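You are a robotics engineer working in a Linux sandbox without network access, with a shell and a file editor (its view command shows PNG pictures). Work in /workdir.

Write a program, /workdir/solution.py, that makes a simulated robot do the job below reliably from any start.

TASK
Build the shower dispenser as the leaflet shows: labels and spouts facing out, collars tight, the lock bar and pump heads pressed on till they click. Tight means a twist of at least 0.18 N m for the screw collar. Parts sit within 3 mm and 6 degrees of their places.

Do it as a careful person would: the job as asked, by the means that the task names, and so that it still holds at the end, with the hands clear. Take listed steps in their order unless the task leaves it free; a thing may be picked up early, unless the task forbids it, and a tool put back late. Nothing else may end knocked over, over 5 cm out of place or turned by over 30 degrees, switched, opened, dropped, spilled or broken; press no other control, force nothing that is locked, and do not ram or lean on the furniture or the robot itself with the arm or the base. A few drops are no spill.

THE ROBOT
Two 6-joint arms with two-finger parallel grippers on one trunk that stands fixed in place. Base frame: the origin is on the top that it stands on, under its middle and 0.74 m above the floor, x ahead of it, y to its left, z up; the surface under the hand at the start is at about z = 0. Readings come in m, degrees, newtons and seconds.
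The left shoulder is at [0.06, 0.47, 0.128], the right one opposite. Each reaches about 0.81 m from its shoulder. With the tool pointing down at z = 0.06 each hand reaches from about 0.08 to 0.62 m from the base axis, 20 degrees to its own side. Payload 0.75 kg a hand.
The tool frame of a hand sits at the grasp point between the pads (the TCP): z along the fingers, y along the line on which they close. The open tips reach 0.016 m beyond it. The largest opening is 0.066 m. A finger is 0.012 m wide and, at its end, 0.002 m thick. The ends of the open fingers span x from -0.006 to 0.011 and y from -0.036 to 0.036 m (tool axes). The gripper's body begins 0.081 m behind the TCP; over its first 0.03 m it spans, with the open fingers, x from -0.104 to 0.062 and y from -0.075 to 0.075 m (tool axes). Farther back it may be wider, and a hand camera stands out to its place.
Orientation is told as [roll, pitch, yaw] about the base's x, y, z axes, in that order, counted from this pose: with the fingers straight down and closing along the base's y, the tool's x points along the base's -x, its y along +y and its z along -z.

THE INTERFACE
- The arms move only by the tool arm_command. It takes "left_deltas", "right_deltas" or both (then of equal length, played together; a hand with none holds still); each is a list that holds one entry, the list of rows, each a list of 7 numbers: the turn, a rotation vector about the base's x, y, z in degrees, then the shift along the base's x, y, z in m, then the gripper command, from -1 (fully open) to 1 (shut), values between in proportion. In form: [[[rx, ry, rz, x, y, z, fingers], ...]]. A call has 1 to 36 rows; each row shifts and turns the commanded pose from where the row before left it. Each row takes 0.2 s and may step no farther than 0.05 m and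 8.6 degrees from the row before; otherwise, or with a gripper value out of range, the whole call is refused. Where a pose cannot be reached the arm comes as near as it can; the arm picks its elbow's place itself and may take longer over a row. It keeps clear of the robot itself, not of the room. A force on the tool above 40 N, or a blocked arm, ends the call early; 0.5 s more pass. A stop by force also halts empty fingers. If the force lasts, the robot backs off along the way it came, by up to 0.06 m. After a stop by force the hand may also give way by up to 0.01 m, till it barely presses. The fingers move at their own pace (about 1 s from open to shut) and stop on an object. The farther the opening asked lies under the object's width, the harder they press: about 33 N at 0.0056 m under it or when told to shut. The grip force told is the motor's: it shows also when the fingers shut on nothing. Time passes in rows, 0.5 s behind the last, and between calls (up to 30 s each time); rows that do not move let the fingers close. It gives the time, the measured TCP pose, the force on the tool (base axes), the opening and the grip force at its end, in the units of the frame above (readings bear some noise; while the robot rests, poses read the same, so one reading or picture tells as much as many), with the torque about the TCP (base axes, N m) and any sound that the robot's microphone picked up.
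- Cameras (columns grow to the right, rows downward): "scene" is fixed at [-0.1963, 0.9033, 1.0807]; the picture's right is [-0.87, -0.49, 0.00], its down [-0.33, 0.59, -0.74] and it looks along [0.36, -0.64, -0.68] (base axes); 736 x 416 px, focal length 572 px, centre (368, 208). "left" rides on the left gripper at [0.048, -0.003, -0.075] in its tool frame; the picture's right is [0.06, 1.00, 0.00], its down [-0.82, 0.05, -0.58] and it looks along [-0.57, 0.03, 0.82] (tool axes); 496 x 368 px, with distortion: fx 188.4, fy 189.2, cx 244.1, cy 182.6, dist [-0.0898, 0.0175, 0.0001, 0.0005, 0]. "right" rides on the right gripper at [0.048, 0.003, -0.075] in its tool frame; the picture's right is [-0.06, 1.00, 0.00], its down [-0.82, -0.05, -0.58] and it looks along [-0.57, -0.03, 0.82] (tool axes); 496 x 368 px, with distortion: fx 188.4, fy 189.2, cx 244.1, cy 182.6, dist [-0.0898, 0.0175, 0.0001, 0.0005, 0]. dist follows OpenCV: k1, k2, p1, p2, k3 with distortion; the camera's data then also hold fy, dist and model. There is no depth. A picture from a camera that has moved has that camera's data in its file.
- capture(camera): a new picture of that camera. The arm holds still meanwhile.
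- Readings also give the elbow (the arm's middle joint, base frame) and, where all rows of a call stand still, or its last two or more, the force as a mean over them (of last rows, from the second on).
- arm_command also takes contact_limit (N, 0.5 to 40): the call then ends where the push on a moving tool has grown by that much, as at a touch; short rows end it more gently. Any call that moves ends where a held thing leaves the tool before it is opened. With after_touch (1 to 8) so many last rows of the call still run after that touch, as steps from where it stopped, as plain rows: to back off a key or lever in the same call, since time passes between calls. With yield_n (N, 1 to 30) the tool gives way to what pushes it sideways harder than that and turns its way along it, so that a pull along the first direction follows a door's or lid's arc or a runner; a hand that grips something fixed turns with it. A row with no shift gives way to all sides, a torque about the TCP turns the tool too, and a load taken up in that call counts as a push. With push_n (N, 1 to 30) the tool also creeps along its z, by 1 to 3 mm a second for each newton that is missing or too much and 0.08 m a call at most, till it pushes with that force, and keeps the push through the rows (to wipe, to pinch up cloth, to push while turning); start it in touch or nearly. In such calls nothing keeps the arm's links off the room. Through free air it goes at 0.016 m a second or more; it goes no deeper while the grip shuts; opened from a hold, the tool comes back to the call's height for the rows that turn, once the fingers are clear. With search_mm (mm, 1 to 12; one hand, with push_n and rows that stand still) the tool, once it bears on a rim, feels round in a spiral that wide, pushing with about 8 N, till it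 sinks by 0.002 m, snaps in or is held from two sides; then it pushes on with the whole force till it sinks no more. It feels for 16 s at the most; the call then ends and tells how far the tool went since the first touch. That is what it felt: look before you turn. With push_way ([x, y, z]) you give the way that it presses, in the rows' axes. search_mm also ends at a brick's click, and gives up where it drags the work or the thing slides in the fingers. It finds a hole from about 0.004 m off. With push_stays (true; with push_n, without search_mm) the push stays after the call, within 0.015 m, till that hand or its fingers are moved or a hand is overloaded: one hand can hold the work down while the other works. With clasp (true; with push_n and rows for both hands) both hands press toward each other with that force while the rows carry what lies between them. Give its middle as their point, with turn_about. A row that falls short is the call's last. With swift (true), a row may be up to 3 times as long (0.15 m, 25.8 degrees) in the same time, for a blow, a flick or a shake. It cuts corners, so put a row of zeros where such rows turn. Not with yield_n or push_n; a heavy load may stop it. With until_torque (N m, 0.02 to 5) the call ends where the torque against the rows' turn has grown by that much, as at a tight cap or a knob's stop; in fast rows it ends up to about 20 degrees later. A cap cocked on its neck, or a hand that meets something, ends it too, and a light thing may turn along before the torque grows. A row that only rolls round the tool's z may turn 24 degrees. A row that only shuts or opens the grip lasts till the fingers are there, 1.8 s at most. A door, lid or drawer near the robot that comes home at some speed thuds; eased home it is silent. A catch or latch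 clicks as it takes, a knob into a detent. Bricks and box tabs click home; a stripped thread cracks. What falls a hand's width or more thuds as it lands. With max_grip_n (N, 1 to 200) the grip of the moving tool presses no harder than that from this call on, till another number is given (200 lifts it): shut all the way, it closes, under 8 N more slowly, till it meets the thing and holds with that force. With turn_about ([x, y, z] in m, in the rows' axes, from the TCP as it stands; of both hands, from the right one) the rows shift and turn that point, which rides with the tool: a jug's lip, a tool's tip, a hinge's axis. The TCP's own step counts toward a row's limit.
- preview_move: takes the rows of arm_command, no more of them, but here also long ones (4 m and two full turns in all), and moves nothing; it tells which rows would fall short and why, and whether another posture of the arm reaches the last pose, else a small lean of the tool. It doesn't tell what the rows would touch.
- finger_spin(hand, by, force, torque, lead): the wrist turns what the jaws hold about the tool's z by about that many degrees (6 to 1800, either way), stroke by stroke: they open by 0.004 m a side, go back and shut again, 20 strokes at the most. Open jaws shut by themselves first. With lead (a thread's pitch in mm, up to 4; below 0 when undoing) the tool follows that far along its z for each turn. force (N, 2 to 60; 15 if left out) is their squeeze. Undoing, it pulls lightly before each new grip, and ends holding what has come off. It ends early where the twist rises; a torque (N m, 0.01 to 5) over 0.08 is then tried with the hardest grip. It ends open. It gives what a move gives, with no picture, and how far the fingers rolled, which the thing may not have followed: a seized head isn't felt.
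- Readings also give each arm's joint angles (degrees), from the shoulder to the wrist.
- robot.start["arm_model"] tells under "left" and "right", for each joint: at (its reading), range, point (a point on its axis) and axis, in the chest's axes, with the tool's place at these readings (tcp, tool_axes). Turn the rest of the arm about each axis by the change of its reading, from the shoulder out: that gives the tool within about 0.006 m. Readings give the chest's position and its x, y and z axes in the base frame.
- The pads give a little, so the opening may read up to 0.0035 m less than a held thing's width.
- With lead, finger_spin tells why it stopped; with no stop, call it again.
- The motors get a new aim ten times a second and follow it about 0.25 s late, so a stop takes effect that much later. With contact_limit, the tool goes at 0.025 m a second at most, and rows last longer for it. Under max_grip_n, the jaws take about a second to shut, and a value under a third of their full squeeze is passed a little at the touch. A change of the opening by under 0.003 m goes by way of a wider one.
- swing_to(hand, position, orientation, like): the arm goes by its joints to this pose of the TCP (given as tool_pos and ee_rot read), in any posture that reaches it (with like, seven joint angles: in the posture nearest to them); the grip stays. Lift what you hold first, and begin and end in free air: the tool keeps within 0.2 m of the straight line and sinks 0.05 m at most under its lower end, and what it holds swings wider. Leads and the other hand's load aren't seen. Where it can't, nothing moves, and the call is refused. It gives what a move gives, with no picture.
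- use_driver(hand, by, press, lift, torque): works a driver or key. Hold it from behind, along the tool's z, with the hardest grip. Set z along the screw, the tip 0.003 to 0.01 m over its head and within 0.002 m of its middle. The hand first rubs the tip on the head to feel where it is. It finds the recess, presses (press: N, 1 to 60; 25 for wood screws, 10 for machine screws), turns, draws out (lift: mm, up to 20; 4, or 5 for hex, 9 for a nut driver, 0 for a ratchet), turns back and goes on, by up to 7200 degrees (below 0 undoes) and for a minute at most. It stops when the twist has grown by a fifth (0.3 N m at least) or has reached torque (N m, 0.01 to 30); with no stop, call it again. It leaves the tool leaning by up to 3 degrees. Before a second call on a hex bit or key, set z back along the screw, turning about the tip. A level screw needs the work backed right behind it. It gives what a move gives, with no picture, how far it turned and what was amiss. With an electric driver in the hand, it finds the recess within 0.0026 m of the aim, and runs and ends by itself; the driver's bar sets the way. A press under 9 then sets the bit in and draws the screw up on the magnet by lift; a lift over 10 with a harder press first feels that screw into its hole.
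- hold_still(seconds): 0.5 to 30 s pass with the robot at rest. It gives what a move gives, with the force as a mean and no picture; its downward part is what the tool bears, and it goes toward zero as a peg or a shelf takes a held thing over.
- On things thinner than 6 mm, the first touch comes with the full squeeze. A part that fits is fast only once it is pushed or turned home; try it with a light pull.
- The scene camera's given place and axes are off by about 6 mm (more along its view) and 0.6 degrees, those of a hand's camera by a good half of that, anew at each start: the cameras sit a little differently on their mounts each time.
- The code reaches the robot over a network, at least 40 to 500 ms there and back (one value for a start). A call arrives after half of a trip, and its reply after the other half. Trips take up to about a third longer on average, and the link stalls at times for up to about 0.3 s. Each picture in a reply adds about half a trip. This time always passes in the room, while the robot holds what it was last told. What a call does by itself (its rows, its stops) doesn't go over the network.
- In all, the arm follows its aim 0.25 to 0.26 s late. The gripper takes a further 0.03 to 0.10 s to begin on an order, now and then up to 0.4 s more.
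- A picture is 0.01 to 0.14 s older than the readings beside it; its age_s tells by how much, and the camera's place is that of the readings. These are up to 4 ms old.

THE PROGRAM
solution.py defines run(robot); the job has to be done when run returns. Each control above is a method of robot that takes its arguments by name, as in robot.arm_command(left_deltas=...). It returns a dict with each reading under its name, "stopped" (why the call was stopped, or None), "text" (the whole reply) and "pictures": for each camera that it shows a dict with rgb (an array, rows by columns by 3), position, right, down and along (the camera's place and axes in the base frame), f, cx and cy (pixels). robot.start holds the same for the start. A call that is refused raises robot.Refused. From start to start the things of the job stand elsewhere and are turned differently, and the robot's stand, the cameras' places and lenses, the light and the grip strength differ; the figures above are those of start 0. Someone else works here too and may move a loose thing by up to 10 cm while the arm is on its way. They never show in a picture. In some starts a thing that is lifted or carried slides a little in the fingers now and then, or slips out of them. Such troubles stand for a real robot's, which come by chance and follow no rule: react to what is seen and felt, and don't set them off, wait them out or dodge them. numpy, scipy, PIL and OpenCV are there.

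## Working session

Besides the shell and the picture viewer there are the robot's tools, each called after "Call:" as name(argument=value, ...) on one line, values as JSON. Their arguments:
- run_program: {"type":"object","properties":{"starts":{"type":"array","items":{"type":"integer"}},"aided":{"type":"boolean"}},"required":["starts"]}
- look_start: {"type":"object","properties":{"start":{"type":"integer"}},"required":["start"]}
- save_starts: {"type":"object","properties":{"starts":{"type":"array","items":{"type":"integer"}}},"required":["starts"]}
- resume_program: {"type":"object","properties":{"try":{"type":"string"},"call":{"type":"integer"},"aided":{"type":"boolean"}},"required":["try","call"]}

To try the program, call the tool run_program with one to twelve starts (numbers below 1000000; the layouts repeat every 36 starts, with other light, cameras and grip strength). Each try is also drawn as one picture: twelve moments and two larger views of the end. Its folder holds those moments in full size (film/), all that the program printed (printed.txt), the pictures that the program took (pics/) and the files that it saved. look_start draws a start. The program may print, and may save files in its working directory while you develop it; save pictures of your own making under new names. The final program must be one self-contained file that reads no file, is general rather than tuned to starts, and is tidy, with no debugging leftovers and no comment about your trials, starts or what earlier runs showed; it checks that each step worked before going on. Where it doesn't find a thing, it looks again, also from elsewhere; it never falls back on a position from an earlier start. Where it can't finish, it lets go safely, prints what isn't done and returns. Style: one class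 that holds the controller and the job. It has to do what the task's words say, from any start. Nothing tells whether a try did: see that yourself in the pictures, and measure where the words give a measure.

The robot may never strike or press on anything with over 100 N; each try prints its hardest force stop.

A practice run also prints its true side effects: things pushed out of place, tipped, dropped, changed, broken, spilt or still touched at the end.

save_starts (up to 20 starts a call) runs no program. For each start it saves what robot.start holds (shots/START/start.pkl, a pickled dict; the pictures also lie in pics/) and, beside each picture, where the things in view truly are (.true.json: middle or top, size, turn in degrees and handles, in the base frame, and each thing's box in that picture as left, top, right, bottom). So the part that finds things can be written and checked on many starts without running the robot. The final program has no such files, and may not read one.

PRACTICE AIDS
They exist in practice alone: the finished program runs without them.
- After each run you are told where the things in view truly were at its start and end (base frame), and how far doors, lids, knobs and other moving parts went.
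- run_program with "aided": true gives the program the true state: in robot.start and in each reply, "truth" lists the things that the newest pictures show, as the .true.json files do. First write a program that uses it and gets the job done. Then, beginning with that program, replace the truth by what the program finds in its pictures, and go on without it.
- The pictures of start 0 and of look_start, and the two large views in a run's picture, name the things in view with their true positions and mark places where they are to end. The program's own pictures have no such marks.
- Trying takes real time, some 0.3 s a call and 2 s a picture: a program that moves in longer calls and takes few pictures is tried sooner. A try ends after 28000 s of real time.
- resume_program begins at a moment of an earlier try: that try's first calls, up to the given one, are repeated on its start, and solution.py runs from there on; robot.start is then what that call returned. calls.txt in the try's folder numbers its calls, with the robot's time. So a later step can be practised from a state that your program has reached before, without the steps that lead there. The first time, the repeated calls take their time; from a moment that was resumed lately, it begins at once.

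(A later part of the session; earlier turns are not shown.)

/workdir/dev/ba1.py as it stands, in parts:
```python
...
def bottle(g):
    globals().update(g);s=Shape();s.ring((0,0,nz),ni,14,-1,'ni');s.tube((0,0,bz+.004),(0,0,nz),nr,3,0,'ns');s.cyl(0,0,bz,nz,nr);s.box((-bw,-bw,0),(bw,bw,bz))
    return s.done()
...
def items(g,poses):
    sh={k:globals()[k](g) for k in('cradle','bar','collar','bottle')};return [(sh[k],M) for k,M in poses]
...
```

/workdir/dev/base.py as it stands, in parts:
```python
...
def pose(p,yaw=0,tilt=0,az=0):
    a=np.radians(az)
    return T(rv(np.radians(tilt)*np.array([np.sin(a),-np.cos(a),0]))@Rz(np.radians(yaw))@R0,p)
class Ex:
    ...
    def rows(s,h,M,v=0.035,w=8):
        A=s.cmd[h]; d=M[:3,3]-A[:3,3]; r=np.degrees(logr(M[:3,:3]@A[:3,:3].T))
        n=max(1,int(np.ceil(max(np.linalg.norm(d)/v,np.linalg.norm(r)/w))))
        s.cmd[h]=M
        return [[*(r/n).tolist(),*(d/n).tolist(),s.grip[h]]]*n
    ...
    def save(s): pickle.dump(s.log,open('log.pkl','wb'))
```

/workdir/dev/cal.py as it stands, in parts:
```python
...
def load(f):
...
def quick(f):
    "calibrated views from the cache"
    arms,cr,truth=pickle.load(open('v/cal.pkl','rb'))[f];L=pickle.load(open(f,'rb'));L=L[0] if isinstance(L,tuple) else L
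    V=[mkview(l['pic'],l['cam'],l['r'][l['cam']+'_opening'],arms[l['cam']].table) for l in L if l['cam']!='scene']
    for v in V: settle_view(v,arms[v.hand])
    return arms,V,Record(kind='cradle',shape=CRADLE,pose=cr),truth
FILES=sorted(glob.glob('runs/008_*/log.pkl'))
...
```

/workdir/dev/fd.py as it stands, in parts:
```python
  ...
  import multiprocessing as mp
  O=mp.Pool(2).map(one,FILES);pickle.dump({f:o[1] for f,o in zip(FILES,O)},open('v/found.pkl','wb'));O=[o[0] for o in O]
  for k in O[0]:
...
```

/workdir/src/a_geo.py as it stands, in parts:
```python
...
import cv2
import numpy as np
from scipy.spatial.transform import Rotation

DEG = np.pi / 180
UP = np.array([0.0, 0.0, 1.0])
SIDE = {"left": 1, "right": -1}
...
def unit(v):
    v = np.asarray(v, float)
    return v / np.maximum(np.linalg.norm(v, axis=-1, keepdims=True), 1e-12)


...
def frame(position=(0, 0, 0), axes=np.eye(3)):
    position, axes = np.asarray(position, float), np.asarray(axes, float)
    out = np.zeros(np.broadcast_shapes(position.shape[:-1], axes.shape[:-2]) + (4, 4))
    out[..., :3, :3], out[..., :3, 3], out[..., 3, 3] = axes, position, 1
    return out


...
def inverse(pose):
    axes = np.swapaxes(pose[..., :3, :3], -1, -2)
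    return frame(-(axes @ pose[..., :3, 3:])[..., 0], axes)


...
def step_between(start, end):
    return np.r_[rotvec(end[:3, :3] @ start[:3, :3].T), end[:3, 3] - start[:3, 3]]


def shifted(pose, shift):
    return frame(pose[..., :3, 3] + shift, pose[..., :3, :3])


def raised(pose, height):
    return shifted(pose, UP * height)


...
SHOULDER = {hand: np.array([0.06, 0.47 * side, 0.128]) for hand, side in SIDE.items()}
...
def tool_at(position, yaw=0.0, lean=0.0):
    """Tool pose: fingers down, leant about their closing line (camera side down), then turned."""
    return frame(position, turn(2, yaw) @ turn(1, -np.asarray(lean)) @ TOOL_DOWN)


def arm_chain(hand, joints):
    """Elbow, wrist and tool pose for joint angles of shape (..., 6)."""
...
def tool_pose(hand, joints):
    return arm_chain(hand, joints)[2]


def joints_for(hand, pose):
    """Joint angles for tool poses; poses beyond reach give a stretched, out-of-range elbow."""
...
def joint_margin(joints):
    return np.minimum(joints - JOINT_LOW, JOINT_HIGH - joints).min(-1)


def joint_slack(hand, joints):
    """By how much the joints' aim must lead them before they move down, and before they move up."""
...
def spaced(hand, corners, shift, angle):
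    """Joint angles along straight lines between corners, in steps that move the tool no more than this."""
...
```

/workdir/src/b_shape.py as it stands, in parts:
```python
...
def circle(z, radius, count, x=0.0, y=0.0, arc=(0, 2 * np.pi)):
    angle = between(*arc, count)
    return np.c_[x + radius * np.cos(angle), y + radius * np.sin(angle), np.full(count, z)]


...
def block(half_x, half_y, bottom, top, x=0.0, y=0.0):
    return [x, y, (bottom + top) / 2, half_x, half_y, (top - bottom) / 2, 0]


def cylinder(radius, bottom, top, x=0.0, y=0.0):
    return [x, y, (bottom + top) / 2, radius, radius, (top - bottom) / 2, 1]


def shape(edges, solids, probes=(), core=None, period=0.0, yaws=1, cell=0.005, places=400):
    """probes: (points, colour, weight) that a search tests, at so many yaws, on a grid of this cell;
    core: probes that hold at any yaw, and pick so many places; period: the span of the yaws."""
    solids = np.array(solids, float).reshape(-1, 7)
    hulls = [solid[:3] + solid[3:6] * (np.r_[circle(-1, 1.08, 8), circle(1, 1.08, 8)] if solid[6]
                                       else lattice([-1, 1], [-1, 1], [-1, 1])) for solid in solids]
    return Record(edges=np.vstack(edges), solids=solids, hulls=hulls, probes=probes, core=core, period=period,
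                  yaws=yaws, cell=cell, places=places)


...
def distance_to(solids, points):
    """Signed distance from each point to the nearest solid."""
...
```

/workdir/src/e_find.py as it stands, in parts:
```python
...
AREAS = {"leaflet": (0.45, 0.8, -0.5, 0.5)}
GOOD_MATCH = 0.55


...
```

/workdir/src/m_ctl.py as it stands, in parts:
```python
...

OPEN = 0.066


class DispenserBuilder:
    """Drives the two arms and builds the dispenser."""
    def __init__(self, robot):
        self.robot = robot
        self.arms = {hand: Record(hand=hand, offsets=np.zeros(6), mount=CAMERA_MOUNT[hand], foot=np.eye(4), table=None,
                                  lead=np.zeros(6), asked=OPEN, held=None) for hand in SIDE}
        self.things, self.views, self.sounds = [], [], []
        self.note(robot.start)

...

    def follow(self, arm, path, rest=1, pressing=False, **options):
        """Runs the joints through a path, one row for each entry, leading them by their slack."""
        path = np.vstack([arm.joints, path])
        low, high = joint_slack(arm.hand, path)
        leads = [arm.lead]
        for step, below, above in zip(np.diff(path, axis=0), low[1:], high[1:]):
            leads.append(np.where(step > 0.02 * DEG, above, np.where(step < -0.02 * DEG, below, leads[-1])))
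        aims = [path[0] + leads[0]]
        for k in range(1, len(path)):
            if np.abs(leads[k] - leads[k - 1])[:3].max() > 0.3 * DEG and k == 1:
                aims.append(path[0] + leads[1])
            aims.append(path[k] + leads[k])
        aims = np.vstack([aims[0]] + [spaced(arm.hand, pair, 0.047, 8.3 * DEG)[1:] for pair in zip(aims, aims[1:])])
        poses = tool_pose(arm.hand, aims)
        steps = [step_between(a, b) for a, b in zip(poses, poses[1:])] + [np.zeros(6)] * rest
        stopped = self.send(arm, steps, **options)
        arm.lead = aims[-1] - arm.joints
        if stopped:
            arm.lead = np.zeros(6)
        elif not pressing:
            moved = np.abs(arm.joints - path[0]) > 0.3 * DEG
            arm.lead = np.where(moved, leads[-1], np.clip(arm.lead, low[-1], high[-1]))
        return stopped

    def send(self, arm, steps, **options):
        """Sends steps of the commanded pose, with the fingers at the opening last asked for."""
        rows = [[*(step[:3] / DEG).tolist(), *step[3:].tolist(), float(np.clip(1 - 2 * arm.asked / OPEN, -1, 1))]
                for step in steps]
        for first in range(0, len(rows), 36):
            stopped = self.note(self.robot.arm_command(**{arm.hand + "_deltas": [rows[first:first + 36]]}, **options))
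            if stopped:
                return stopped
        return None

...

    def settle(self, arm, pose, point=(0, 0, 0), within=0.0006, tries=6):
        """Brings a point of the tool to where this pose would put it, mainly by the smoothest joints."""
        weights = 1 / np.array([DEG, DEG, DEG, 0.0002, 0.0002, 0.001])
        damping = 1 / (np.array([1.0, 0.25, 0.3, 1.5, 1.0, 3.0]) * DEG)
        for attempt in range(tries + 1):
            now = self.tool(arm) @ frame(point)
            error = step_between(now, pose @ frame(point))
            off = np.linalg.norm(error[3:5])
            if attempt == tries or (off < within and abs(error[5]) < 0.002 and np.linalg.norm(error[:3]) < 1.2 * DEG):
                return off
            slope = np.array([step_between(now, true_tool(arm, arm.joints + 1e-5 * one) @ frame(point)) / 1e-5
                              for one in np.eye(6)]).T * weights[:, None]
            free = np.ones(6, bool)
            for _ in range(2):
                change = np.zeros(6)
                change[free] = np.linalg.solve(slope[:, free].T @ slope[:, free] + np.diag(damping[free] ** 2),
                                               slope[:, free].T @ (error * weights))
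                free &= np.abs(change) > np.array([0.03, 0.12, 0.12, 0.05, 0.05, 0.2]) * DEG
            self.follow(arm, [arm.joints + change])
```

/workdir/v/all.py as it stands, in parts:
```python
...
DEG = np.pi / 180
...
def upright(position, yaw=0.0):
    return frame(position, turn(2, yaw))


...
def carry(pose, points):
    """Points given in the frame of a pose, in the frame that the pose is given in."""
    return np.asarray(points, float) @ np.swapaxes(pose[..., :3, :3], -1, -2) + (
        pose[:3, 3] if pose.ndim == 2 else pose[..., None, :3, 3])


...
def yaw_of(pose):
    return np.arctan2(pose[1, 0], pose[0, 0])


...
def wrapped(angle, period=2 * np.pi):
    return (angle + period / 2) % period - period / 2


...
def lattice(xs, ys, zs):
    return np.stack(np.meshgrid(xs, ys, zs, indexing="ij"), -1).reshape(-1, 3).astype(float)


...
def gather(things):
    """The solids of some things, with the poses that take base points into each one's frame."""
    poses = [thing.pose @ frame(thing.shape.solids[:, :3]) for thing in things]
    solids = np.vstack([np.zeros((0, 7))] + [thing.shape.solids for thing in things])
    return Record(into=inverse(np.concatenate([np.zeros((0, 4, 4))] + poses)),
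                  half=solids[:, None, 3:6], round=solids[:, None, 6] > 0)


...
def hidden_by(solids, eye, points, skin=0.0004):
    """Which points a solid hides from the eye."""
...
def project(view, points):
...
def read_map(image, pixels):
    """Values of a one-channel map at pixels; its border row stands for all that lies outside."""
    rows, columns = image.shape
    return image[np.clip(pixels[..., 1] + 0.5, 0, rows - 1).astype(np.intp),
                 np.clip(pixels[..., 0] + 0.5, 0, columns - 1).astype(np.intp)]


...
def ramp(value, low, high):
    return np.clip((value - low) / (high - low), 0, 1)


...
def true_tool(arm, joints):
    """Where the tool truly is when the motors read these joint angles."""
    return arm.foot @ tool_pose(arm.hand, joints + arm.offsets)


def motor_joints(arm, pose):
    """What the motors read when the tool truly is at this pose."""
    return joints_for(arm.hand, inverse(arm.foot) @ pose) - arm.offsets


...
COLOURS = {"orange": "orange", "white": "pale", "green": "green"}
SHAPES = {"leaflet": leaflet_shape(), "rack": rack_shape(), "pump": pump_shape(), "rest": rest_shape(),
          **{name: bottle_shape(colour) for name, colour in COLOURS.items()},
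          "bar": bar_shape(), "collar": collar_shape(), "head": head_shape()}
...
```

Call:
run_program(starts=[3,8,13], aided=true)

```text
start 3: the program ran to its end; ended at 335 s after 232 calls; force stops 0; side effects: none; picture: runs/011_start3/film.png
truly, at the start (base frame, m): orange dispenser bottle middle [0.322, 0.157, 0.071], turned 119.0 degrees; dip tube pump middle [0.345, -0.18, 0.094], turned -90.0 degrees; white dispenser bottle middle [0.343, 0.443, 0.071], turned 60.0 degrees; dip tube pump middle [0.345, -0.24, 0.094], turned -90.0 degrees; green dispenser bottle middle [0.282, 0.306, 0.071], turned -179.0 degrees; dip tube pump middle [0.345, -0.3, 0.094], turned -90.0 degrees; screw collar middle [0.371, 0.049, 0.009], turned -33.0 degrees; pump head middle [0.206, -0.383, 0.011], turned -86.0 degrees; screw collar middle [0.086, 0.01, 0.009], turned -86.0 degrees; pump head middle [0.448, -0.205, 0.011], turned -127.0 degrees; screw collar middle [0.356, -0.054, 0.009], turned 127.0 degrees; pump head middle [0.123, -0.101, 0.011], turned 22.0 degrees; lock bar middle [0.057, 0.231, 0.003], turned 170.0 degrees; leaflet middle [0.601, 0.013, 0.133], turned -88.0 degrees
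truly, at the end (base frame, m): orange dispenser bottle middle [0.322, 0.157, 0.071], turned 119.0 degrees; dip tube pump middle [0.345, -0.18, 0.094], turned -90.0 degrees; white dispenser bottle middle [0.343, 0.443, 0.071], turned 60.0 degrees; dip tube pump middle [0.345, -0.24, 0.094], turned -90.0 degrees; green dispenser bottle middle [0.282, 0.306, 0.071], turned -179.0 degrees; dip tube pump middle [0.345, -0.3, 0.094], turned -90.0 degrees; screw collar middle [0.371, 0.049, 0.009], turned -33.0 degrees; pump head middle [0.206, -0.383, 0.011], turned -86.0 degrees; screw collar middle [0.086, 0.01, 0.009], turned -86.0 degrees; pump head middle [0.448, -0.205, 0.011], turned -127.0 degrees; screw collar middle [0.356, -0.054, 0.009], turned 127.0 degrees; pump head middle [0.123, -0.101, 0.011], turned 22.0 degrees; lock bar middle [0.057, 0.231, 0.003], turned 170.0 degrees

start 8: the program ran to its end; ended at 446 s after 243 calls; force stops 0; side effects: none; picture: runs/011_start8/film.png
truly, at the start (base frame, m): orange dispenser bottle middle [0.108, 0.047, 0.071], turned 75.0 degrees; dip tube pump middle [0.345, -0.28, 0.094], turned -90.0 degrees; white dispenser bottle middle [0.377, 0.092, 0.071], turned -38.0 degrees; dip tube pump middle [0.345, -0.34, 0.094], turned -90.0 degrees; green dispenser bottle middle [0.112, -0.081, 0.071], turned -74.0 degrees; dip tube pump middle [0.345, -0.4, 0.094], turned -90.0 degrees; screw collar middle [0.215, -0.321, 0.009], turned -86.0 degrees; pump head middle [0.2, -0.234, 0.011], turned 87.0 degrees; screw collar middle [0.427, -0.284, 0.009], turned 61.0 degrees; pump head middle [0.362, -0.075, 0.011], turned 180.0 degrees; screw collar middle [0.293, -0.502, 0.009], turned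 175.0 degrees; pump head middle [0.365, -0.197, 0.011], turned 103.0 degrees; lock bar middle [0.149, 0.249, 0.015], turned -99.0 degrees; leaflet middle [0.605, -0.109, 0.133], turned -87.0 degrees
truly, at the end (base frame, m): orange dispenser bottle middle [0.108, 0.047, 0.071], turned 75.0 degrees; dip tube pump middle [0.345, -0.28, 0.094], turned -90.0 degrees; white dispenser bottle middle [0.377, 0.092, 0.071], turned -38.0 degrees; dip tube pump middle [0.345, -0.34, 0.094], turned -90.0 degrees; green dispenser bottle middle [0.112, -0.081, 0.071], turned -74.0 degrees; dip tube pump middle [0.345, -0.4, 0.094], turned -90.0 degrees; screw collar middle [0.215, -0.321, 0.009], turned -86.0 degrees; pump head middle [0.2, -0.234, 0.011], turned 87.0 degrees; screw collar middle [0.427, -0.284, 0.009], turned 61.0 degrees; pump head middle [0.362, -0.075, 0.011], turned 180.0 degrees; screw collar middle [0.293, -0.502, 0.009], turned 175.0 degrees; pump head middle [0.365, -0.197, 0.011], turned 103.0 degrees; lock bar middle [0.149, 0.249, 0.015], turned -99.0 degrees

start 13: the program ran to its end; ended at 342 s after 230 calls; force stops 0; side effects: none; picture: runs/011_start13/film.png
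truly, at the start (base frame, m): orange dispenser bottle middle [0.049, 0.189, 0.071], turned 53.0 degrees; dip tube pump middle [0.395, -0.33, 0.094], turned -90.0 degrees; white dispenser bottle middle [0.421, 0.306, 0.071], turned 125.0 degrees; dip tube pump middle [0.395, -0.39, 0.094], turned -90.0 degrees; green dispenser bottle middle [0.409, 0.066, 0.071], turned -72.0 degrees; dip tube pump middle [0.395, -0.45, 0.094], turned -90.0 degrees; screw collar middle [0.323, -0.388, 0.009], turned -36.0 degrees; pump head middle [0.422, -0.007, 0.011], turned 109.0 degrees; screw collar middle [0.383, -0.088, 0.009], turned 138.0 degrees; pump head middle [0.211, -0.292, 0.011], turned 95.0 degrees; screw collar middle [0.412, -0.227, 0.009], turned -155.0 degrees; pump head middle [0.2, -0.217, 0.011], turned -74.0 degrees; lock bar middle [0.155, 0.006, 0.003], turned -77.0 degrees
truly, at the end (base frame, m): orange dispenser bottle middle [0.049, 0.189, 0.071], turned 53.0 degrees; dip tube pump middle [0.395, -0.33, 0.094], turned -90.0 degrees; white dispenser bottle middle [0.421, 0.306, 0.071], turned 125.0 degrees; dip tube pump middle [0.395, -0.39, 0.094], turned -90.0 degrees; green dispenser bottle middle [0.409, 0.066, 0.071], turned -72.0 degrees; dip tube pump middle [0.395, -0.45, 0.094], turned -90.0 degrees; screw collar middle [0.323, -0.388, 0.009], turned -36.0 degrees; pump head middle [0.422, -0.007, 0.011], turned 109.0 degrees; screw collar middle [0.383, -0.088, 0.009], turned 138.0 degrees; pump head middle [0.211, -0.292, 0.011], turned 95.0 degrees; screw collar middle [0.412, -0.227, 0.009], turned -155.0 degrees; pump head middle [0.2, -0.217, 0.011], turned -74.0 degrees; lock bar middle [0.155, 0.006, 0.003], turned -77.0 degrees
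```

```bash
cd /workdir && python3 - <<'E'
import pickle,glob,numpy as np
np.set_printoptions(precision=2,suppress=True)
D=[pickle.load(open(f,'rb')) for f in glob.glob('runs/011_*/log.pkl')]
for i,v in enumerate(D[0][0]):
    a=np.vstack([d[1][i] for d in D]);print(v,np.sqrt((a**2).mean(0)),np.median(a,0),a[:,-1].max().round(1))
E
```

```text
(1, 0.7, 0.5, [1, 0.25, 0.3, 1.5, 1, 3], 0) [2.47 1.4  0.77 0.76 0.63] [1.97 1.09 0.71 0.49 0.39] 1.3
(4, 0.7, 0.5, [1, 0.25, 0.3, 1.5, 1, 3], 0) [2.23 1.42 0.77 0.79 0.62] [1.79 1.   0.69 0.73 0.54] 1.1
(4, 0.9, 0.8, [1, 0.25, 0.3, 1.5, 1, 3], 0) [2.1  1.45 1.   0.71 0.61] [1.95 1.12 0.79 0.45 0.38] 1.5
(2, 0.8, 0, [1, 0.25, 0.3, 1.5, 1, 3], 0) [1.99 1.52 0.81 0.89 0.76] [1.68 1.19 0.61 0.9  0.73] 1.3
(3, 0.8, 0.4, [0.3, 0.05, 0.05, 1.5, 1, 3], 0) [1.72 1.15 0.85 0.77 0.68] [1.53 1.05 0.69 0.67 0.43] 1.7
(2, 0.7, 0.5, [1, 3, 3, 1.5, 3, 3], 0.003) [1.91 1.09 0.87 0.74 0.64] [1.79 0.87 0.64 0.58 0.62] 1.3
(2, 0.8, 0, [1, 3, 3, 1.5, 3, 3], 0.003) [1.95 1.43 1.11 0.83 0.75] [1.56 1.12 0.95 0.73 0.63] 1.6
```

```bash
cd /workdir && cat > dev/t.py <<'E'
from cal import *
F=pickle.load(open('v/found.pkl','rb'));rows=[]
for f in FILES:
    arms,V,cr,truth=quick(f);known=[cr]+[Record(kind=k,pose=p,shape=SHAPES[k]) for k,p in F[f][1:]];S=gather(known)
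    for b in known:
        if b.kind not in COLOURS: continue
        t=[t for t in truth if b.kind in t['name']][0]
        for k in range(4):
            P=b.pose@upright((0,0,0),k*np.pi/2);lab=abs(wrapped(yaw_of(P)-(t['yaw']+90)*DEG))<.5
            xs=np.linspace(-.013,.013,9)
            g=[carry(P,lattice([-.0255],xs,z)) for z in(np.linspace(.066,.104,13),[.045,.05,.054],[.115,.118])]
            for v in V:
                e=v.pose[:3,3]-g[0].mean(0);d=np.linalg.norm(e);c=-e@P[:3,0]/d;px=c*190/d/1e3
                if px<.1: continue
                A=np.vstack(g);u=project(v,A)
                if read_map(v.mask,u).mean()>.1 or hidden_by(S,v.pose[:3,3],A).mean()>.1: continue
                w=[read_map(v.colours['warmth'],project(v,x)) for x in g];l=[read_map(v.colours['light'],project(v,x)) for x in g];gr=[read_map(v.colours['green'],project(v,x)) for x in g]
                rows.append((list(COLOURS).index(b.kind),lab,px,np.median(w[0]),np.median(w[1]),np.median(w[2]),np.median(l[0]),np.median(l[1]),np.median(l[2]),gr[0].mean(),l[0].std()))
R=np.array(rows);np.save('v/lab.npy',R)
for c in range(3):
  for lo,hi in((.1,.2),(.2,.35),(.35,2)):
    for lab in(0,1):
        r=R[(R[:,0]==c)&(R[:,1]==lab)&(R[:,2]>lo)&(R[:,2]<=hi)];q=lambda x:np.quantile(x,[0,.1,.5,.9,1])
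        if len(r): print(list(COLOURS)[c],lo,lab,len(r),'dw',q(r[:,3]-(r[:,4]+r[:,5])/2),*(('dl',q(r[:,6]-(r[:,7]+r[:,8])/2)) if c==1 else ('w',q(r[:,3]))))
E
python3 dev/t.py | sed 's/  */ /g'
```

```text
orange 0.1 0 33 dw [-0.11 -0.04 0.01 0.08 0.13] w [0.72 0.84 1.06 1.41 1.61]
orange 0.1 1 18 dw [-0.87 -0.75 -0.42 -0.28 -0.2 ] w [0.42 0.43 0.44 0.46 0.47]
orange 0.2 0 56 dw [-0.02 0.02 0.09 0.16 0.3 ] w [1.05 1.26 1.51 1.69 1.76]
orange 0.2 1 18 dw [-1.05 -0.98 -0.83 -0.59 -0.53] w [0.42 0.43 0.45 0.47 0.48]
orange 0.35 0 29 dw [0.01 0.03 0.07 0.15 0.21] w [1.26 1.43 1.56 1.74 1.76]
orange 0.35 1 15 dw [-1.14 -1.11 -0.91 -0.75 -0.73] w [0.43 0.43 0.45 0.46 0.47]
white 0.1 0 41 dw [-0. 0. 0.01 0.03 0.05] dl [-0.04 0. 0.02 0.03 0.04]
white 0.1 1 4 dw [0.12 0.12 0.12 0.13 0.13] dl [-0.03 -0.03 -0.03 -0.02 -0.02]
white 0.2 0 73 dw [-0.01 0. 0.01 0.02 0.07] dl [-0.02 0. 0.02 0.03 0.07]
white 0.2 1 12 dw [0.11 0.11 0.11 0.13 0.13] dl [-0.02 -0.01 -0. 0.01 0.01]
white 0.35 0 31 dw [-0. 0. 0.01 0.02 0.02] dl [-0.01 0.01 0.02 0.04 0.05]
white 0.35 1 10 dw [0.1 0.11 0.11 0.12 0.12] dl [-0.02 -0.02 0.01 0.02 0.03]
green 0.1 0 46 dw [-0.02 -0.01 0. 0.03 0.05] w [-0.04 -0.03 0. 0.1 0.19]
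green 0.1 1 10 dw [0.25 0.27 0.33 0.39 0.4 ] w [0.39 0.39 0.41 0.45 0.46]
green 0.2 0 67 dw [-0.04 -0.01 0. 0.02 0.03] w [-0.04 -0.03 0. 0.05 0.1 ]
green 0.2 1 22 dw [0.34 0.36 0.43 0.45 0.46] w [0.42 0.44 0.45 0.48 0.48]
green 0.35 0 34 dw [-0.02 -0.01 0. 0.02 0.02] w [-0.04 -0.03 -0.01 0.03 0.06]
green 0.35 1 13 dw [0.42 0.44 0.46 0.47 0.47] w [0.43 0.43 0.45 0.46 0.48]
```

```bash
cd /workdir && python3 - <<'E'
s=open('src/b_shape.py').read()
s=s.replace('''    return Record(edges=np.vstack(edges), solids=solids, hulls=hulls, probes=probes, core=core, period=period,
                  yaws=yaws, cell=cell, places=places)''','''    return Record(edges=np.vstack([np.zeros((0, 11)), *edges]), solids=solids, hulls=hulls, probes=probes, core=core,
                  period=period, yaws=yaws, cell=cell, places=places)''')
open('src/b_shape.py','w').write(s)
s=open('src/e_find.py').read()
s+='''

def label_marks(bottle):
    """For each face of a bottle, points on its label, below it and above it."""
    across = np.linspace(-0.013, 0.013, 7)
    faces = bottle.pose @ upright((0, 0, 0), np.arange(4) * np.pi / 2)
    return [[carry(face, lattice([-0.0255], across, heights))
             for heights in (np.linspace(0.066, 0.104, 8), [0.045, 0.052], [0.115, 0.118])] for face in faces], faces


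def label_scores(bottle, views, known):
    """For each face of a bottle, how like a label it looks (0 to 1), or NaN where no picture tells."""
    blockers, scores = gather(known), np.full(4, np.nan)
    for k, (marks, face) in enumerate(zip(*label_marks(bottle))):
        points, values = np.vstack(marks), []
        for view in views:
            sight = view.pose[:3, 3] - marks[0].mean(0)
            size = -sight @ face[:3, 0] / (sight @ sight)
            if (size > 0.6 and read_map(view.mask, project(view, points)).mean() < 0.1
                    and hidden_by(blockers, view.pose[:3, 3], points).mean() < 0.1):
                on, below, above = (np.median(read_map(view.colours["warmth"], project(view, one))) for one in marks)
                values.append((ramp((on - (below + above) / 2) / LABEL_WARMTH[bottle.kind], 0, 1), size ** 2))
        if values:
            scores[k] = np.average([value for value, _ in values], weights=[weight for _, weight in values])
    return scores


def label_face(scores):
    """The face that bears the label, if the scores settle it."""
    if (scores > 0.65).sum() == 1 and (scores > 0.5).sum() == 1:
        return int(np.nanargmax(scores))
    if (scores < 0.35).sum() == 3 and not (scores < 0.35).all():
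        return int(np.argmin(scores < 0.35))
    return None
'''
s=s.replace('GOOD_MATCH = 0.55','GOOD_MATCH = 0.55\nLABEL_WARMTH = {"orange": -0.45, "white": 0.11, "green": 0.3}')
open('src/e_find.py','w').write(s)
E
cat > src/f_plan.py <<'E'


# ---------------------------------------------------------------- planning
# The arm and what it holds are modelled as balls: centre and radius.

OPEN = 0.066
PINCH = np.array([0.003, 0, 0.008])
HOVER = 0.04
BODY_BALLS = np.array([(0, y, -0.096, 0.022) for y in (-0.06, -0.03, 0, 0.03, 0.06)] + [
    (0.05, 0, -0.087, 0.019), (0.028, 0, -0.1, 0.018), (-0.08, 0, -0.124, 0.034), (-0.045, 0, -0.136, 0.032),
    (0, 0, -0.125, 0.042), (0, 0, -0.16, 0.046), (0, 0, -0.2, 0.05)])
FIXTURES = [Record(kind="fixture", pose=np.eye(4), shape=shape([], solids)) for solids in (
    [block(2, 2, -1, 0)], [cylinder(0.05, 0, 0.06), cylinder(0.035, 0, 1)],
    *([cylinder(0.08, 0, 0.012, *at[:2]), cylinder(0.058, 0, 0.15, *at[:2]), block(0.08, 0.045, 0, 0.06, at[0] - 0.08, at[1])]
      for at in SHOULDER.values()))]


def part(height, width, rise, balls, yaws=np.arange(0, 360, 15), spins=False):
    """How a part is handled: pinched at a height, from these sides; lifted by rise out of its seat."""
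    leans = np.array([0, 10, 20, 30, 40, 50, 60, -15, -30]) * DEG
    grasps = tool_at(height * UP, np.array(yaws)[None] * DEG, leans[:, None]) @ frame(-PINCH)
    return Record(grasps=grasps.reshape(-1, 4, 4), sides=len(yaws), width=width, opening=min(width + 0.018, OPEN),
                  rise=rise, balls=np.array(balls, float), spins=spins)


BOTTLE_PART = part(0.136, 0.0256, 0.052, [(0, 0, z, 0.032) for z in (0.026, 0.05, 0.075, 0.1)])
PARTS = {**dict.fromkeys(COLOURS, BOTTLE_PART),
         "pump": part(0.0145, 0.0136, 0.137, [(0, 0, -0.003, 0.014)] + [(0, 0, z, 0.008) for z in np.linspace(-0.12, -0.02, 8)],
                      spins=True),
         "collar": part(0.0115, 0.0344, 0.06, [(x, y, 0.009, 0.012) for x, y, _ in circle(0, 0.008, 4)], spins=True),
         "bar": part(0.0085, 0.054, 0.068, [(x, y, 0.003, 0.011) for x, y, _ in lattice([-0.018, 0.018], np.linspace(-0.123, 0.123, 13), [0])],
                     yaws=(90, 270)),
         "head": part(0.013, 0.0252, HOVER, [(0, 0, 0.011, 0.014), (-0.02, 0, 0.018, 0.006), (-0.032, 0, 0.018, 0.006)],
                      yaws=[k + yaw for k in (0, 180) for yaw in range(-36, 37, 12)])}


def hand_balls(opening):
    z = np.array([15.5, 12.5, 9, 4, -2, -10, -20, -32, -46, -62, -76]) / 1000
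    inner, outer = np.interp(z, [-0.045, -0.005], [0.005, 0]), np.interp(z, [-0.042, 0.017], [0.024, 0.0018])
    radius = (outer - inner) / 2
    back = np.interp(z, [-0.076, -0.052, 0.0154], [-0.018, -0.0237, -0.002]) + 0.7 * radius
    front = np.interp(z, [-0.076, -0.042, 0.0174], [0.021, 0.024, 0.009]) - 0.7 * radius
    return np.vstack([np.c_[x, side * (opening / 2 + inner + radius), z, radius]
                      for x in (back, front) for side in (-1, 1)] + [BODY_BALLS])


def clearance(arm, joints, balls, things, far=0.03):
    """For each set of joint angles, the least gap (up to far) between the arm and some things."""
    elbow, wrist, tool = arm_chain(arm.hand, joints + arm.offsets)
    links = [elbow + (end - elbow) * share for end, shares in ((wrist, (0, 0.2, 0.4, 0.6, 0.8)), (SHOULDER[arm.hand], (0.2, 0.4)))
             for share in shares]
    points = carry(arm.foot, np.concatenate([carry(tool, balls[:, :3]), np.stack(links, 1)], 1).reshape(-1, 3))
    radii = np.tile(np.r_[balls[:, 3], [0.045] * len(links)], len(joints))
    gaps = np.full(len(points), far)
    for thing in things:
        corners = carry(thing.pose, np.vstack(thing.shape.hulls))
        low, high, near = corners.min(0) - far, corners.max(0) + far, np.flatnonzero(points[:, 2] - radii < corners[:, 2].max() + far)
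        near = near[((points[near] + radii[near, None] > low) & (points[near] - radii[near, None] < high)).all(1)]
        if len(near):
            gaps[near] = np.minimum(gaps[near], distance_to(gather([thing]), points[near]) - radii[near])
    return gaps.reshape(len(joints), -1).min(1, initial=far)


def column_costs(arm, tools, opening, rise, things):
    """How awkward it is to come straight down from rise to each tool pose; infinite where it can't be."""
    heights = np.r_[0, 0.012, np.linspace(0.026, rise, int(rise / 0.025) + 1)]
    joints = motor_joints(arm, frame(tools[:, None, :3, 3] + heights[:, None] * UP, tools[:, None, :3, :3]))
    margin = joint_margin(joints).min(1)
    usable = (margin > 3 * DEG) & (np.ptp(joints, axis=1).max(1) < 70 * DEG)
    costs = np.full(len(tools), np.inf)
    if usable.any():
        gaps = clearance(arm, joints[usable].reshape(-1, 6), hand_balls(opening), things).reshape(usable.sum(), -1)
        room = gaps[:, 1:].min(1)
        costs[usable] = np.where((gaps[:, 0] > -0.0012) & (room > 0.0015), 3 * ramp(room, 0.007, 0.0015), np.inf)
    lean = np.arccos(np.clip(-tools[:, 2, 2], -1, 1))
    return costs + (lean / (30 * DEG)) ** 2 + ramp(margin, 15 * DEG, 3 * DEG) + 0.2 * (joints[:, 0, 5] / np.pi) ** 2


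def pair_grasps(handling, taking, leaving):
    """The cheapest cost of taking a part and leaving it, and the index of the grasp at each end."""
    sides = handling.sides if handling.spins else 1
    taking, leaving = taking.reshape(-1, sides), leaving.reshape(-1, sides)
    total = taking.min(1) + leaving.min(1)
    best = total.argmin()
    return total[best], best * sides + taking[best].argmin(), best * sides + leaving[best].argmin()


def plan_path(arm, goal, balls, things, random):
    """The corners of a free path through joint space that keeps high where it can, or None."""
    ends = np.array([arm.joints, goal])
    poses = true_tool(arm, ends)
    end_room = clearance(arm, ends, balls, things)

    def free(joints):
        away = np.linalg.norm(true_tool(arm, joints)[:, None, :3, 3] - poses[:, :3, 3], axis=2)
        away += 0.03 * np.abs(joints[:, None] - ends).max(2)
        return clearance(arm, joints, balls, things) >= np.minimum((end_room - 0.003 + 0.12 * away).min(1), 0.022)

    for count in (150, 600):
        share = np.clip(random.uniform(-0.6, 1.6, (4 * count, 1)), 0, 1)
        middle = true_tool(arm, ends[0] + share * (ends[1] - ends[0]))
        shifts = random.normal(0, 0.06, (4 * count, 3)) * (1, 1, 0) + random.uniform(0, 0.3, (4 * count, 1)) * UP
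        shifts += random.uniform(0, 0.4, (4 * count, 1)) ** 2 * 2 * (SHOULDER[arm.hand] - middle[:, :3, 3]) * (1, 1, 0)
        lifts = [raised(pose, height) for pose in poses for height in (0.02, 0.05, 0.09, 0.13, 0.17, 0.21)]
        nodes = motor_joints(arm, np.concatenate([lifts, shifted(middle, shifts)]))
        nodes = nodes[joint_margin(nodes) > 3 * DEG]
        nodes = np.vstack([ends, nodes[free(nodes)][:count]])
        tools = true_tool(arm, nodes)
        low = ramp((carry(tools, balls[:, :3])[..., 2] - balls[:, 3]).min(1), 0.17, 0.12)
        offsets = tools[:, None, :3, 3] - tools[:, :3, 3]
        costs = (np.linalg.norm(offsets, axis=2) + 0.05 * np.linalg.norm(nodes[:, None] - nodes, axis=2) + 0.04
                 + 3 * np.maximum(low[:, None], low) * np.linalg.norm(offsets[..., :2], axis=2))
        passed = set()
        for _ in range(2 * count):
            before, route = dijkstra(costs, indices=1, return_predecessors=True)[1], [0]
            while before[route[-1]] >= 0:
                route.append(before[route[-1]])
            if len(route) == 1:
                break
            for a, b in zip(route, route[1:]):
                if (a, b) not in passed and not free(spaced(arm.hand, nodes[[a, b]], 0.008, 3 * DEG)).all():
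                    costs[a, b] = costs[b, a] = 0
                    break
                passed.add((a, b))
            else:
                return nodes[route]
    return None


def choose_look(arm, lens, points, normals, things, balls, distance, random):
    """Joint angles from which the camera shows most of some points well, and how well (0 to 1).

    lens is any picture of that camera; normals, where not zero, tell which way each point faces.
    """
    count = 3000
    aim = points[random.integers(len(points), size=count)]
    yaw, lean = random.uniform(-np.pi, np.pi, count), random.uniform(-15, 45, count) * DEG
    tools = tool_at(np.zeros((count, 3)), yaw, lean)
    cameras = tools @ arm.mount
    sight = unit(np.c_[random.uniform(-0.3, 0.3, count), random.uniform(-0.6, -0.1, count), np.ones(count)])
    eyes = aim - (cameras[:, :3, :3] @ sight[..., None])[..., 0] * distance * random.uniform(0.8, 1.7, (count, 1))
    tools[:, :3, 3] = eyes - cameras[:, :3, 3]
    joints = motor_joints(arm, tools)
    usable = np.flatnonzero((joint_margin(joints) > 6 * DEG) & (tools[:, 2, 3] > 0.17))[:250]
    if len(usable):
        usable = usable[clearance(arm, joints[usable], balls, things) > 0.025]
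    blockers, best = gather(things), (None, 0)
    for k in usable:
        pixels = project(lens, carry(lens.pose @ inverse(tools[k] @ arm.mount), points))
        rays = eyes[k] - points
        span = np.linalg.norm(rays, axis=1)
        worth = (1 - read_map(lens.mask, pixels)) * np.minimum(distance / span, 1)
        worth *= np.where(normals.any(1), ramp((rays * normals).sum(1) / span, 0.15, 0.55), 1)
        penalty = 1 - 0.03 * np.abs(joints[k] - arm.joints).max()
        if worth.mean() * penalty > best[1]:
            best = max(best, (joints[k], (worth * ~hidden_by(blockers, eyes[k], points)).mean() * penalty), key=lambda pair: pair[1])
    return best
E
python3 - <<'E'
s=open('/workdir/src/a_geo.py').read()
s=s.replace('import numpy as np\n','import numpy as np\nfrom scipy.sparse.csgraph import dijkstra\n')
open('/workdir/src/a_geo.py','w').write(s)
s=open('/workdir/src/m_ctl.py').read()
s=s.replace('OPEN = 0.066\n\n\nclass','class Setback(Exception):\n    """A step did not work as planned."""\n\n\nclass')
s=s.replace('self.things, self.views, self.sounds = [], [], []','self.things, self.views, self.random = [], [], np.random.default_rng(0)')
a=s.index('    def follow');b=s.index('    def send')
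s=s[:a]+'''    def follow(self, arm, path, **options):
        """Runs the joints through a path, a row for each entry, leading them by their slack."""
        path = np.vstack([arm.joints, path])
        low, high = joint_slack(arm.hand, path)
        leads = [arm.lead]
        for step, below, above in zip(np.diff(path, axis=0), low[1:], high[1:]):
            leads.append(np.where(step > 0.03 * DEG, above, np.where(step < -0.03 * DEG, below, np.clip(leads[-1], below, above))))
        stopped = self.aim(arm, np.vstack([path[0] + leads[1], path[1:] + leads[1:]]), **options)
        if not stopped:
            arm.lead = np.where(np.abs(arm.joints - path[0]) > 1.5 * DEG, leads[-1], arm.lead)
        return stopped

    def aim(self, arm, aims, **options):
        """Sends the joints' aim through some values, a row for each, and keeps track of its lead."""
        aims = np.vstack([arm.joints + arm.lead, aims])
        poses = tool_pose(arm.hand, np.vstack([aims[0]] + [spaced(arm.hand, pair, 0.047, 8.3 * DEG)[1:] for pair in zip(aims, aims[1:])]))
        stopped = self.send(arm, [step_between(a, b) for a, b in zip(poses, poses[1:])] + [np.zeros(6)], **options)
        arm.lead = np.zeros(6) if stopped else aims[-1] - arm.joints
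        return stopped

'''+s[b:]
a=s.index('    def settle')
s=s[:a]+'''    def correct(self, arm, pose, point=PINCH):
        """Takes one careful step toward a pose, judged at a point of the tool."""
        now = self.tool(arm) @ frame(point)
        error = step_between(now, pose @ frame(point))
        sinking = abs(error[5]) > 0.0018
        weights = 1 / np.array([DEG, DEG, DEG, 0.0002, 0.0002, 0.0003 if sinking else 0.001])
        damping = 1 / (np.array([1, 3, 3, 1.5, 3, 3] if sinking else [1, 0.25, 0.3, 1.5, 1, 3]) * DEG)
        slope = weights[:, None] * np.array([step_between(now, true_tool(arm, arm.joints + 1e-5 * one) @ frame(point)) / 1e-5
                                             for one in np.eye(6)]).T
        change = np.linalg.solve(slope.T @ slope + np.diag(damping ** 2), slope.T @ (error * weights * [0.7, 0.7, 0.7, 0.7, 0.7, 1]))
        low, high = joint_slack(arm.hand, arm.joints)
        slack = np.where(change > 0, np.maximum(high - arm.lead, 0), np.minimum(low - arm.lead, 0))
        change += slack * (0.5 * ramp(np.abs(change), 0.03 * DEG, 0.1 * DEG) + 0.4 * ramp(np.abs(change), 0.2 * DEG, 0.6 * DEG))
        return self.aim(arm, arm.joints + arm.lead + np.outer([0.5, 1], change))

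    def miss(self, arm, pose, point=PINCH):
        """How far a point of the tool is from where a pose would put it: sideways, and above it."""
        error = carry(self.tool(arm), point) - carry(pose, point)
        return np.linalg.norm(error[:2]), error[2]

    def settle(self, arm, pose, point=PINCH, within=0.0006, tries=6):
        for _ in range(tries):
            aside, above = self.miss(arm, pose, point)
            if aside < within and abs(above) < 0.002:
                return
            self.correct(arm, pose, point)

    def lower(self, arm, pose, point=PINCH, stride=0.004):
        """Steers down to a pose in short strides till it is there or held up. Gives the height left."""
        stalls = 0
        while stalls < 2:
            above = self.miss(arm, pose, point)[1]
            if above < 0.0008 or self.correct(arm, raised(pose, max(above - stride, min(above - 0.002, 0))), point):
                break
            stalls = stalls + 1 if above - self.miss(arm, pose, point)[1] < 0.0006 else 0
        return self.miss(arm, pose, point)[1]

    def set_fingers(self, arm, opening):
        arm.asked = opening
        self.send(arm, [np.zeros(6)])

    def obstacles(self, but=None):
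        return FIXTURES + [thing for thing in self.things if thing is not but]

    def balls(self, arm):
        """The hand, with what it holds."""
        if arm.held is None:
            return hand_balls(max(arm.opening, arm.asked))
        balls = PARTS[arm.held.kind].balls
        return np.vstack([hand_balls(arm.opening), np.c_[carry(arm.hold, balls[:, :3]), balls[:, 3]]])

    def sweep(self, arm, corners, pace=0.036):
        """Goes from corner to corner through joint space."""
        for corner in corners:
            if self.follow(arm, spaced(arm.hand, [arm.joints, corner], pace, pace / 0.036 * 7 * DEG)[1:]):
                raise Setback(f"the {arm.hand} arm was stopped on its way")

    def travel(self, arm, joints):
        """Goes round all known things to some joint angles; the other arm makes room first."""
        for other in self.arms.values():
            if other is not arm and np.abs(other.joints - PARKED[other.hand]).max() > 10 * DEG:
                self.travel_alone(other, PARKED[other.hand])
        self.travel_alone(arm, joints)

    def travel_alone(self, arm, joints):
        corners = plan_path(arm, joints, self.balls(arm), self.obstacles(arm.held), self.random)
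        if corners is None:
            raise Setback(f"the {arm.hand} arm finds no free way")
        self.sweep(arm, corners[1:], 0.036 if arm.held is None else 0.026)
'''
s=s.replace('class Setback','''PARKED = {hand: joints_for(hand, tool_at((0.3, 0.5 * side, 0.27), -90 * DEG * side)) for hand, side in SIDE.items()}
SURVEY = [(0.3, 0.5, 0.235, -90, 0), (0.3, 0.34, 0.235, -90, 0), (0.28, 0.18, 0.235, -90, 0), (0.27, 0.03, 0.235, -90, 0),
          (0.25, -0.04, 0.235, -85, 22), (0.2, 0.05, 0.27, -150, -15), (0.3, 0.1, 0.235, -170, 0), (0.2, 0.3, 0.235, -170, 0),
          (0.17, 0.22, 0.235, -20, 0), (0.27, 0.05, 0.235, 0, 0), (0.33, 0.1, 0.27, 0, 25), (0.42, 0.2, 0.235, 0, 10),
          (0.42, 0.45, 0.235, 0, 10), (0.22, 0.62, 0.25, 140, 0)]


class Setback''')
open('/workdir/src/m_ctl.py','w').write(s)
E
cd /workdir; python3 - <<'E'
import sys;sys.path.insert(0,'dev')
from lib import *
for x,y,z,yaw,lean in SURVEY[-2:]+[(.22,.62,.25,150,0),(.2,.64,.25,-170,0)]: print(joints_for('left',tool_at((x,y,z),yaw*DEG,lean*DEG))/DEG)
E
```

```text
[-3.52 -6.46 96.62  0.62 79.85 -3.57]
[ 43.15 -26.37 111.29  -0.    95.08 -96.85]
[  43.15  -26.37  111.29   -0.     95.08 -106.85]
[  50.53  -26.2   111.16   -0.     95.04 -139.47]
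```

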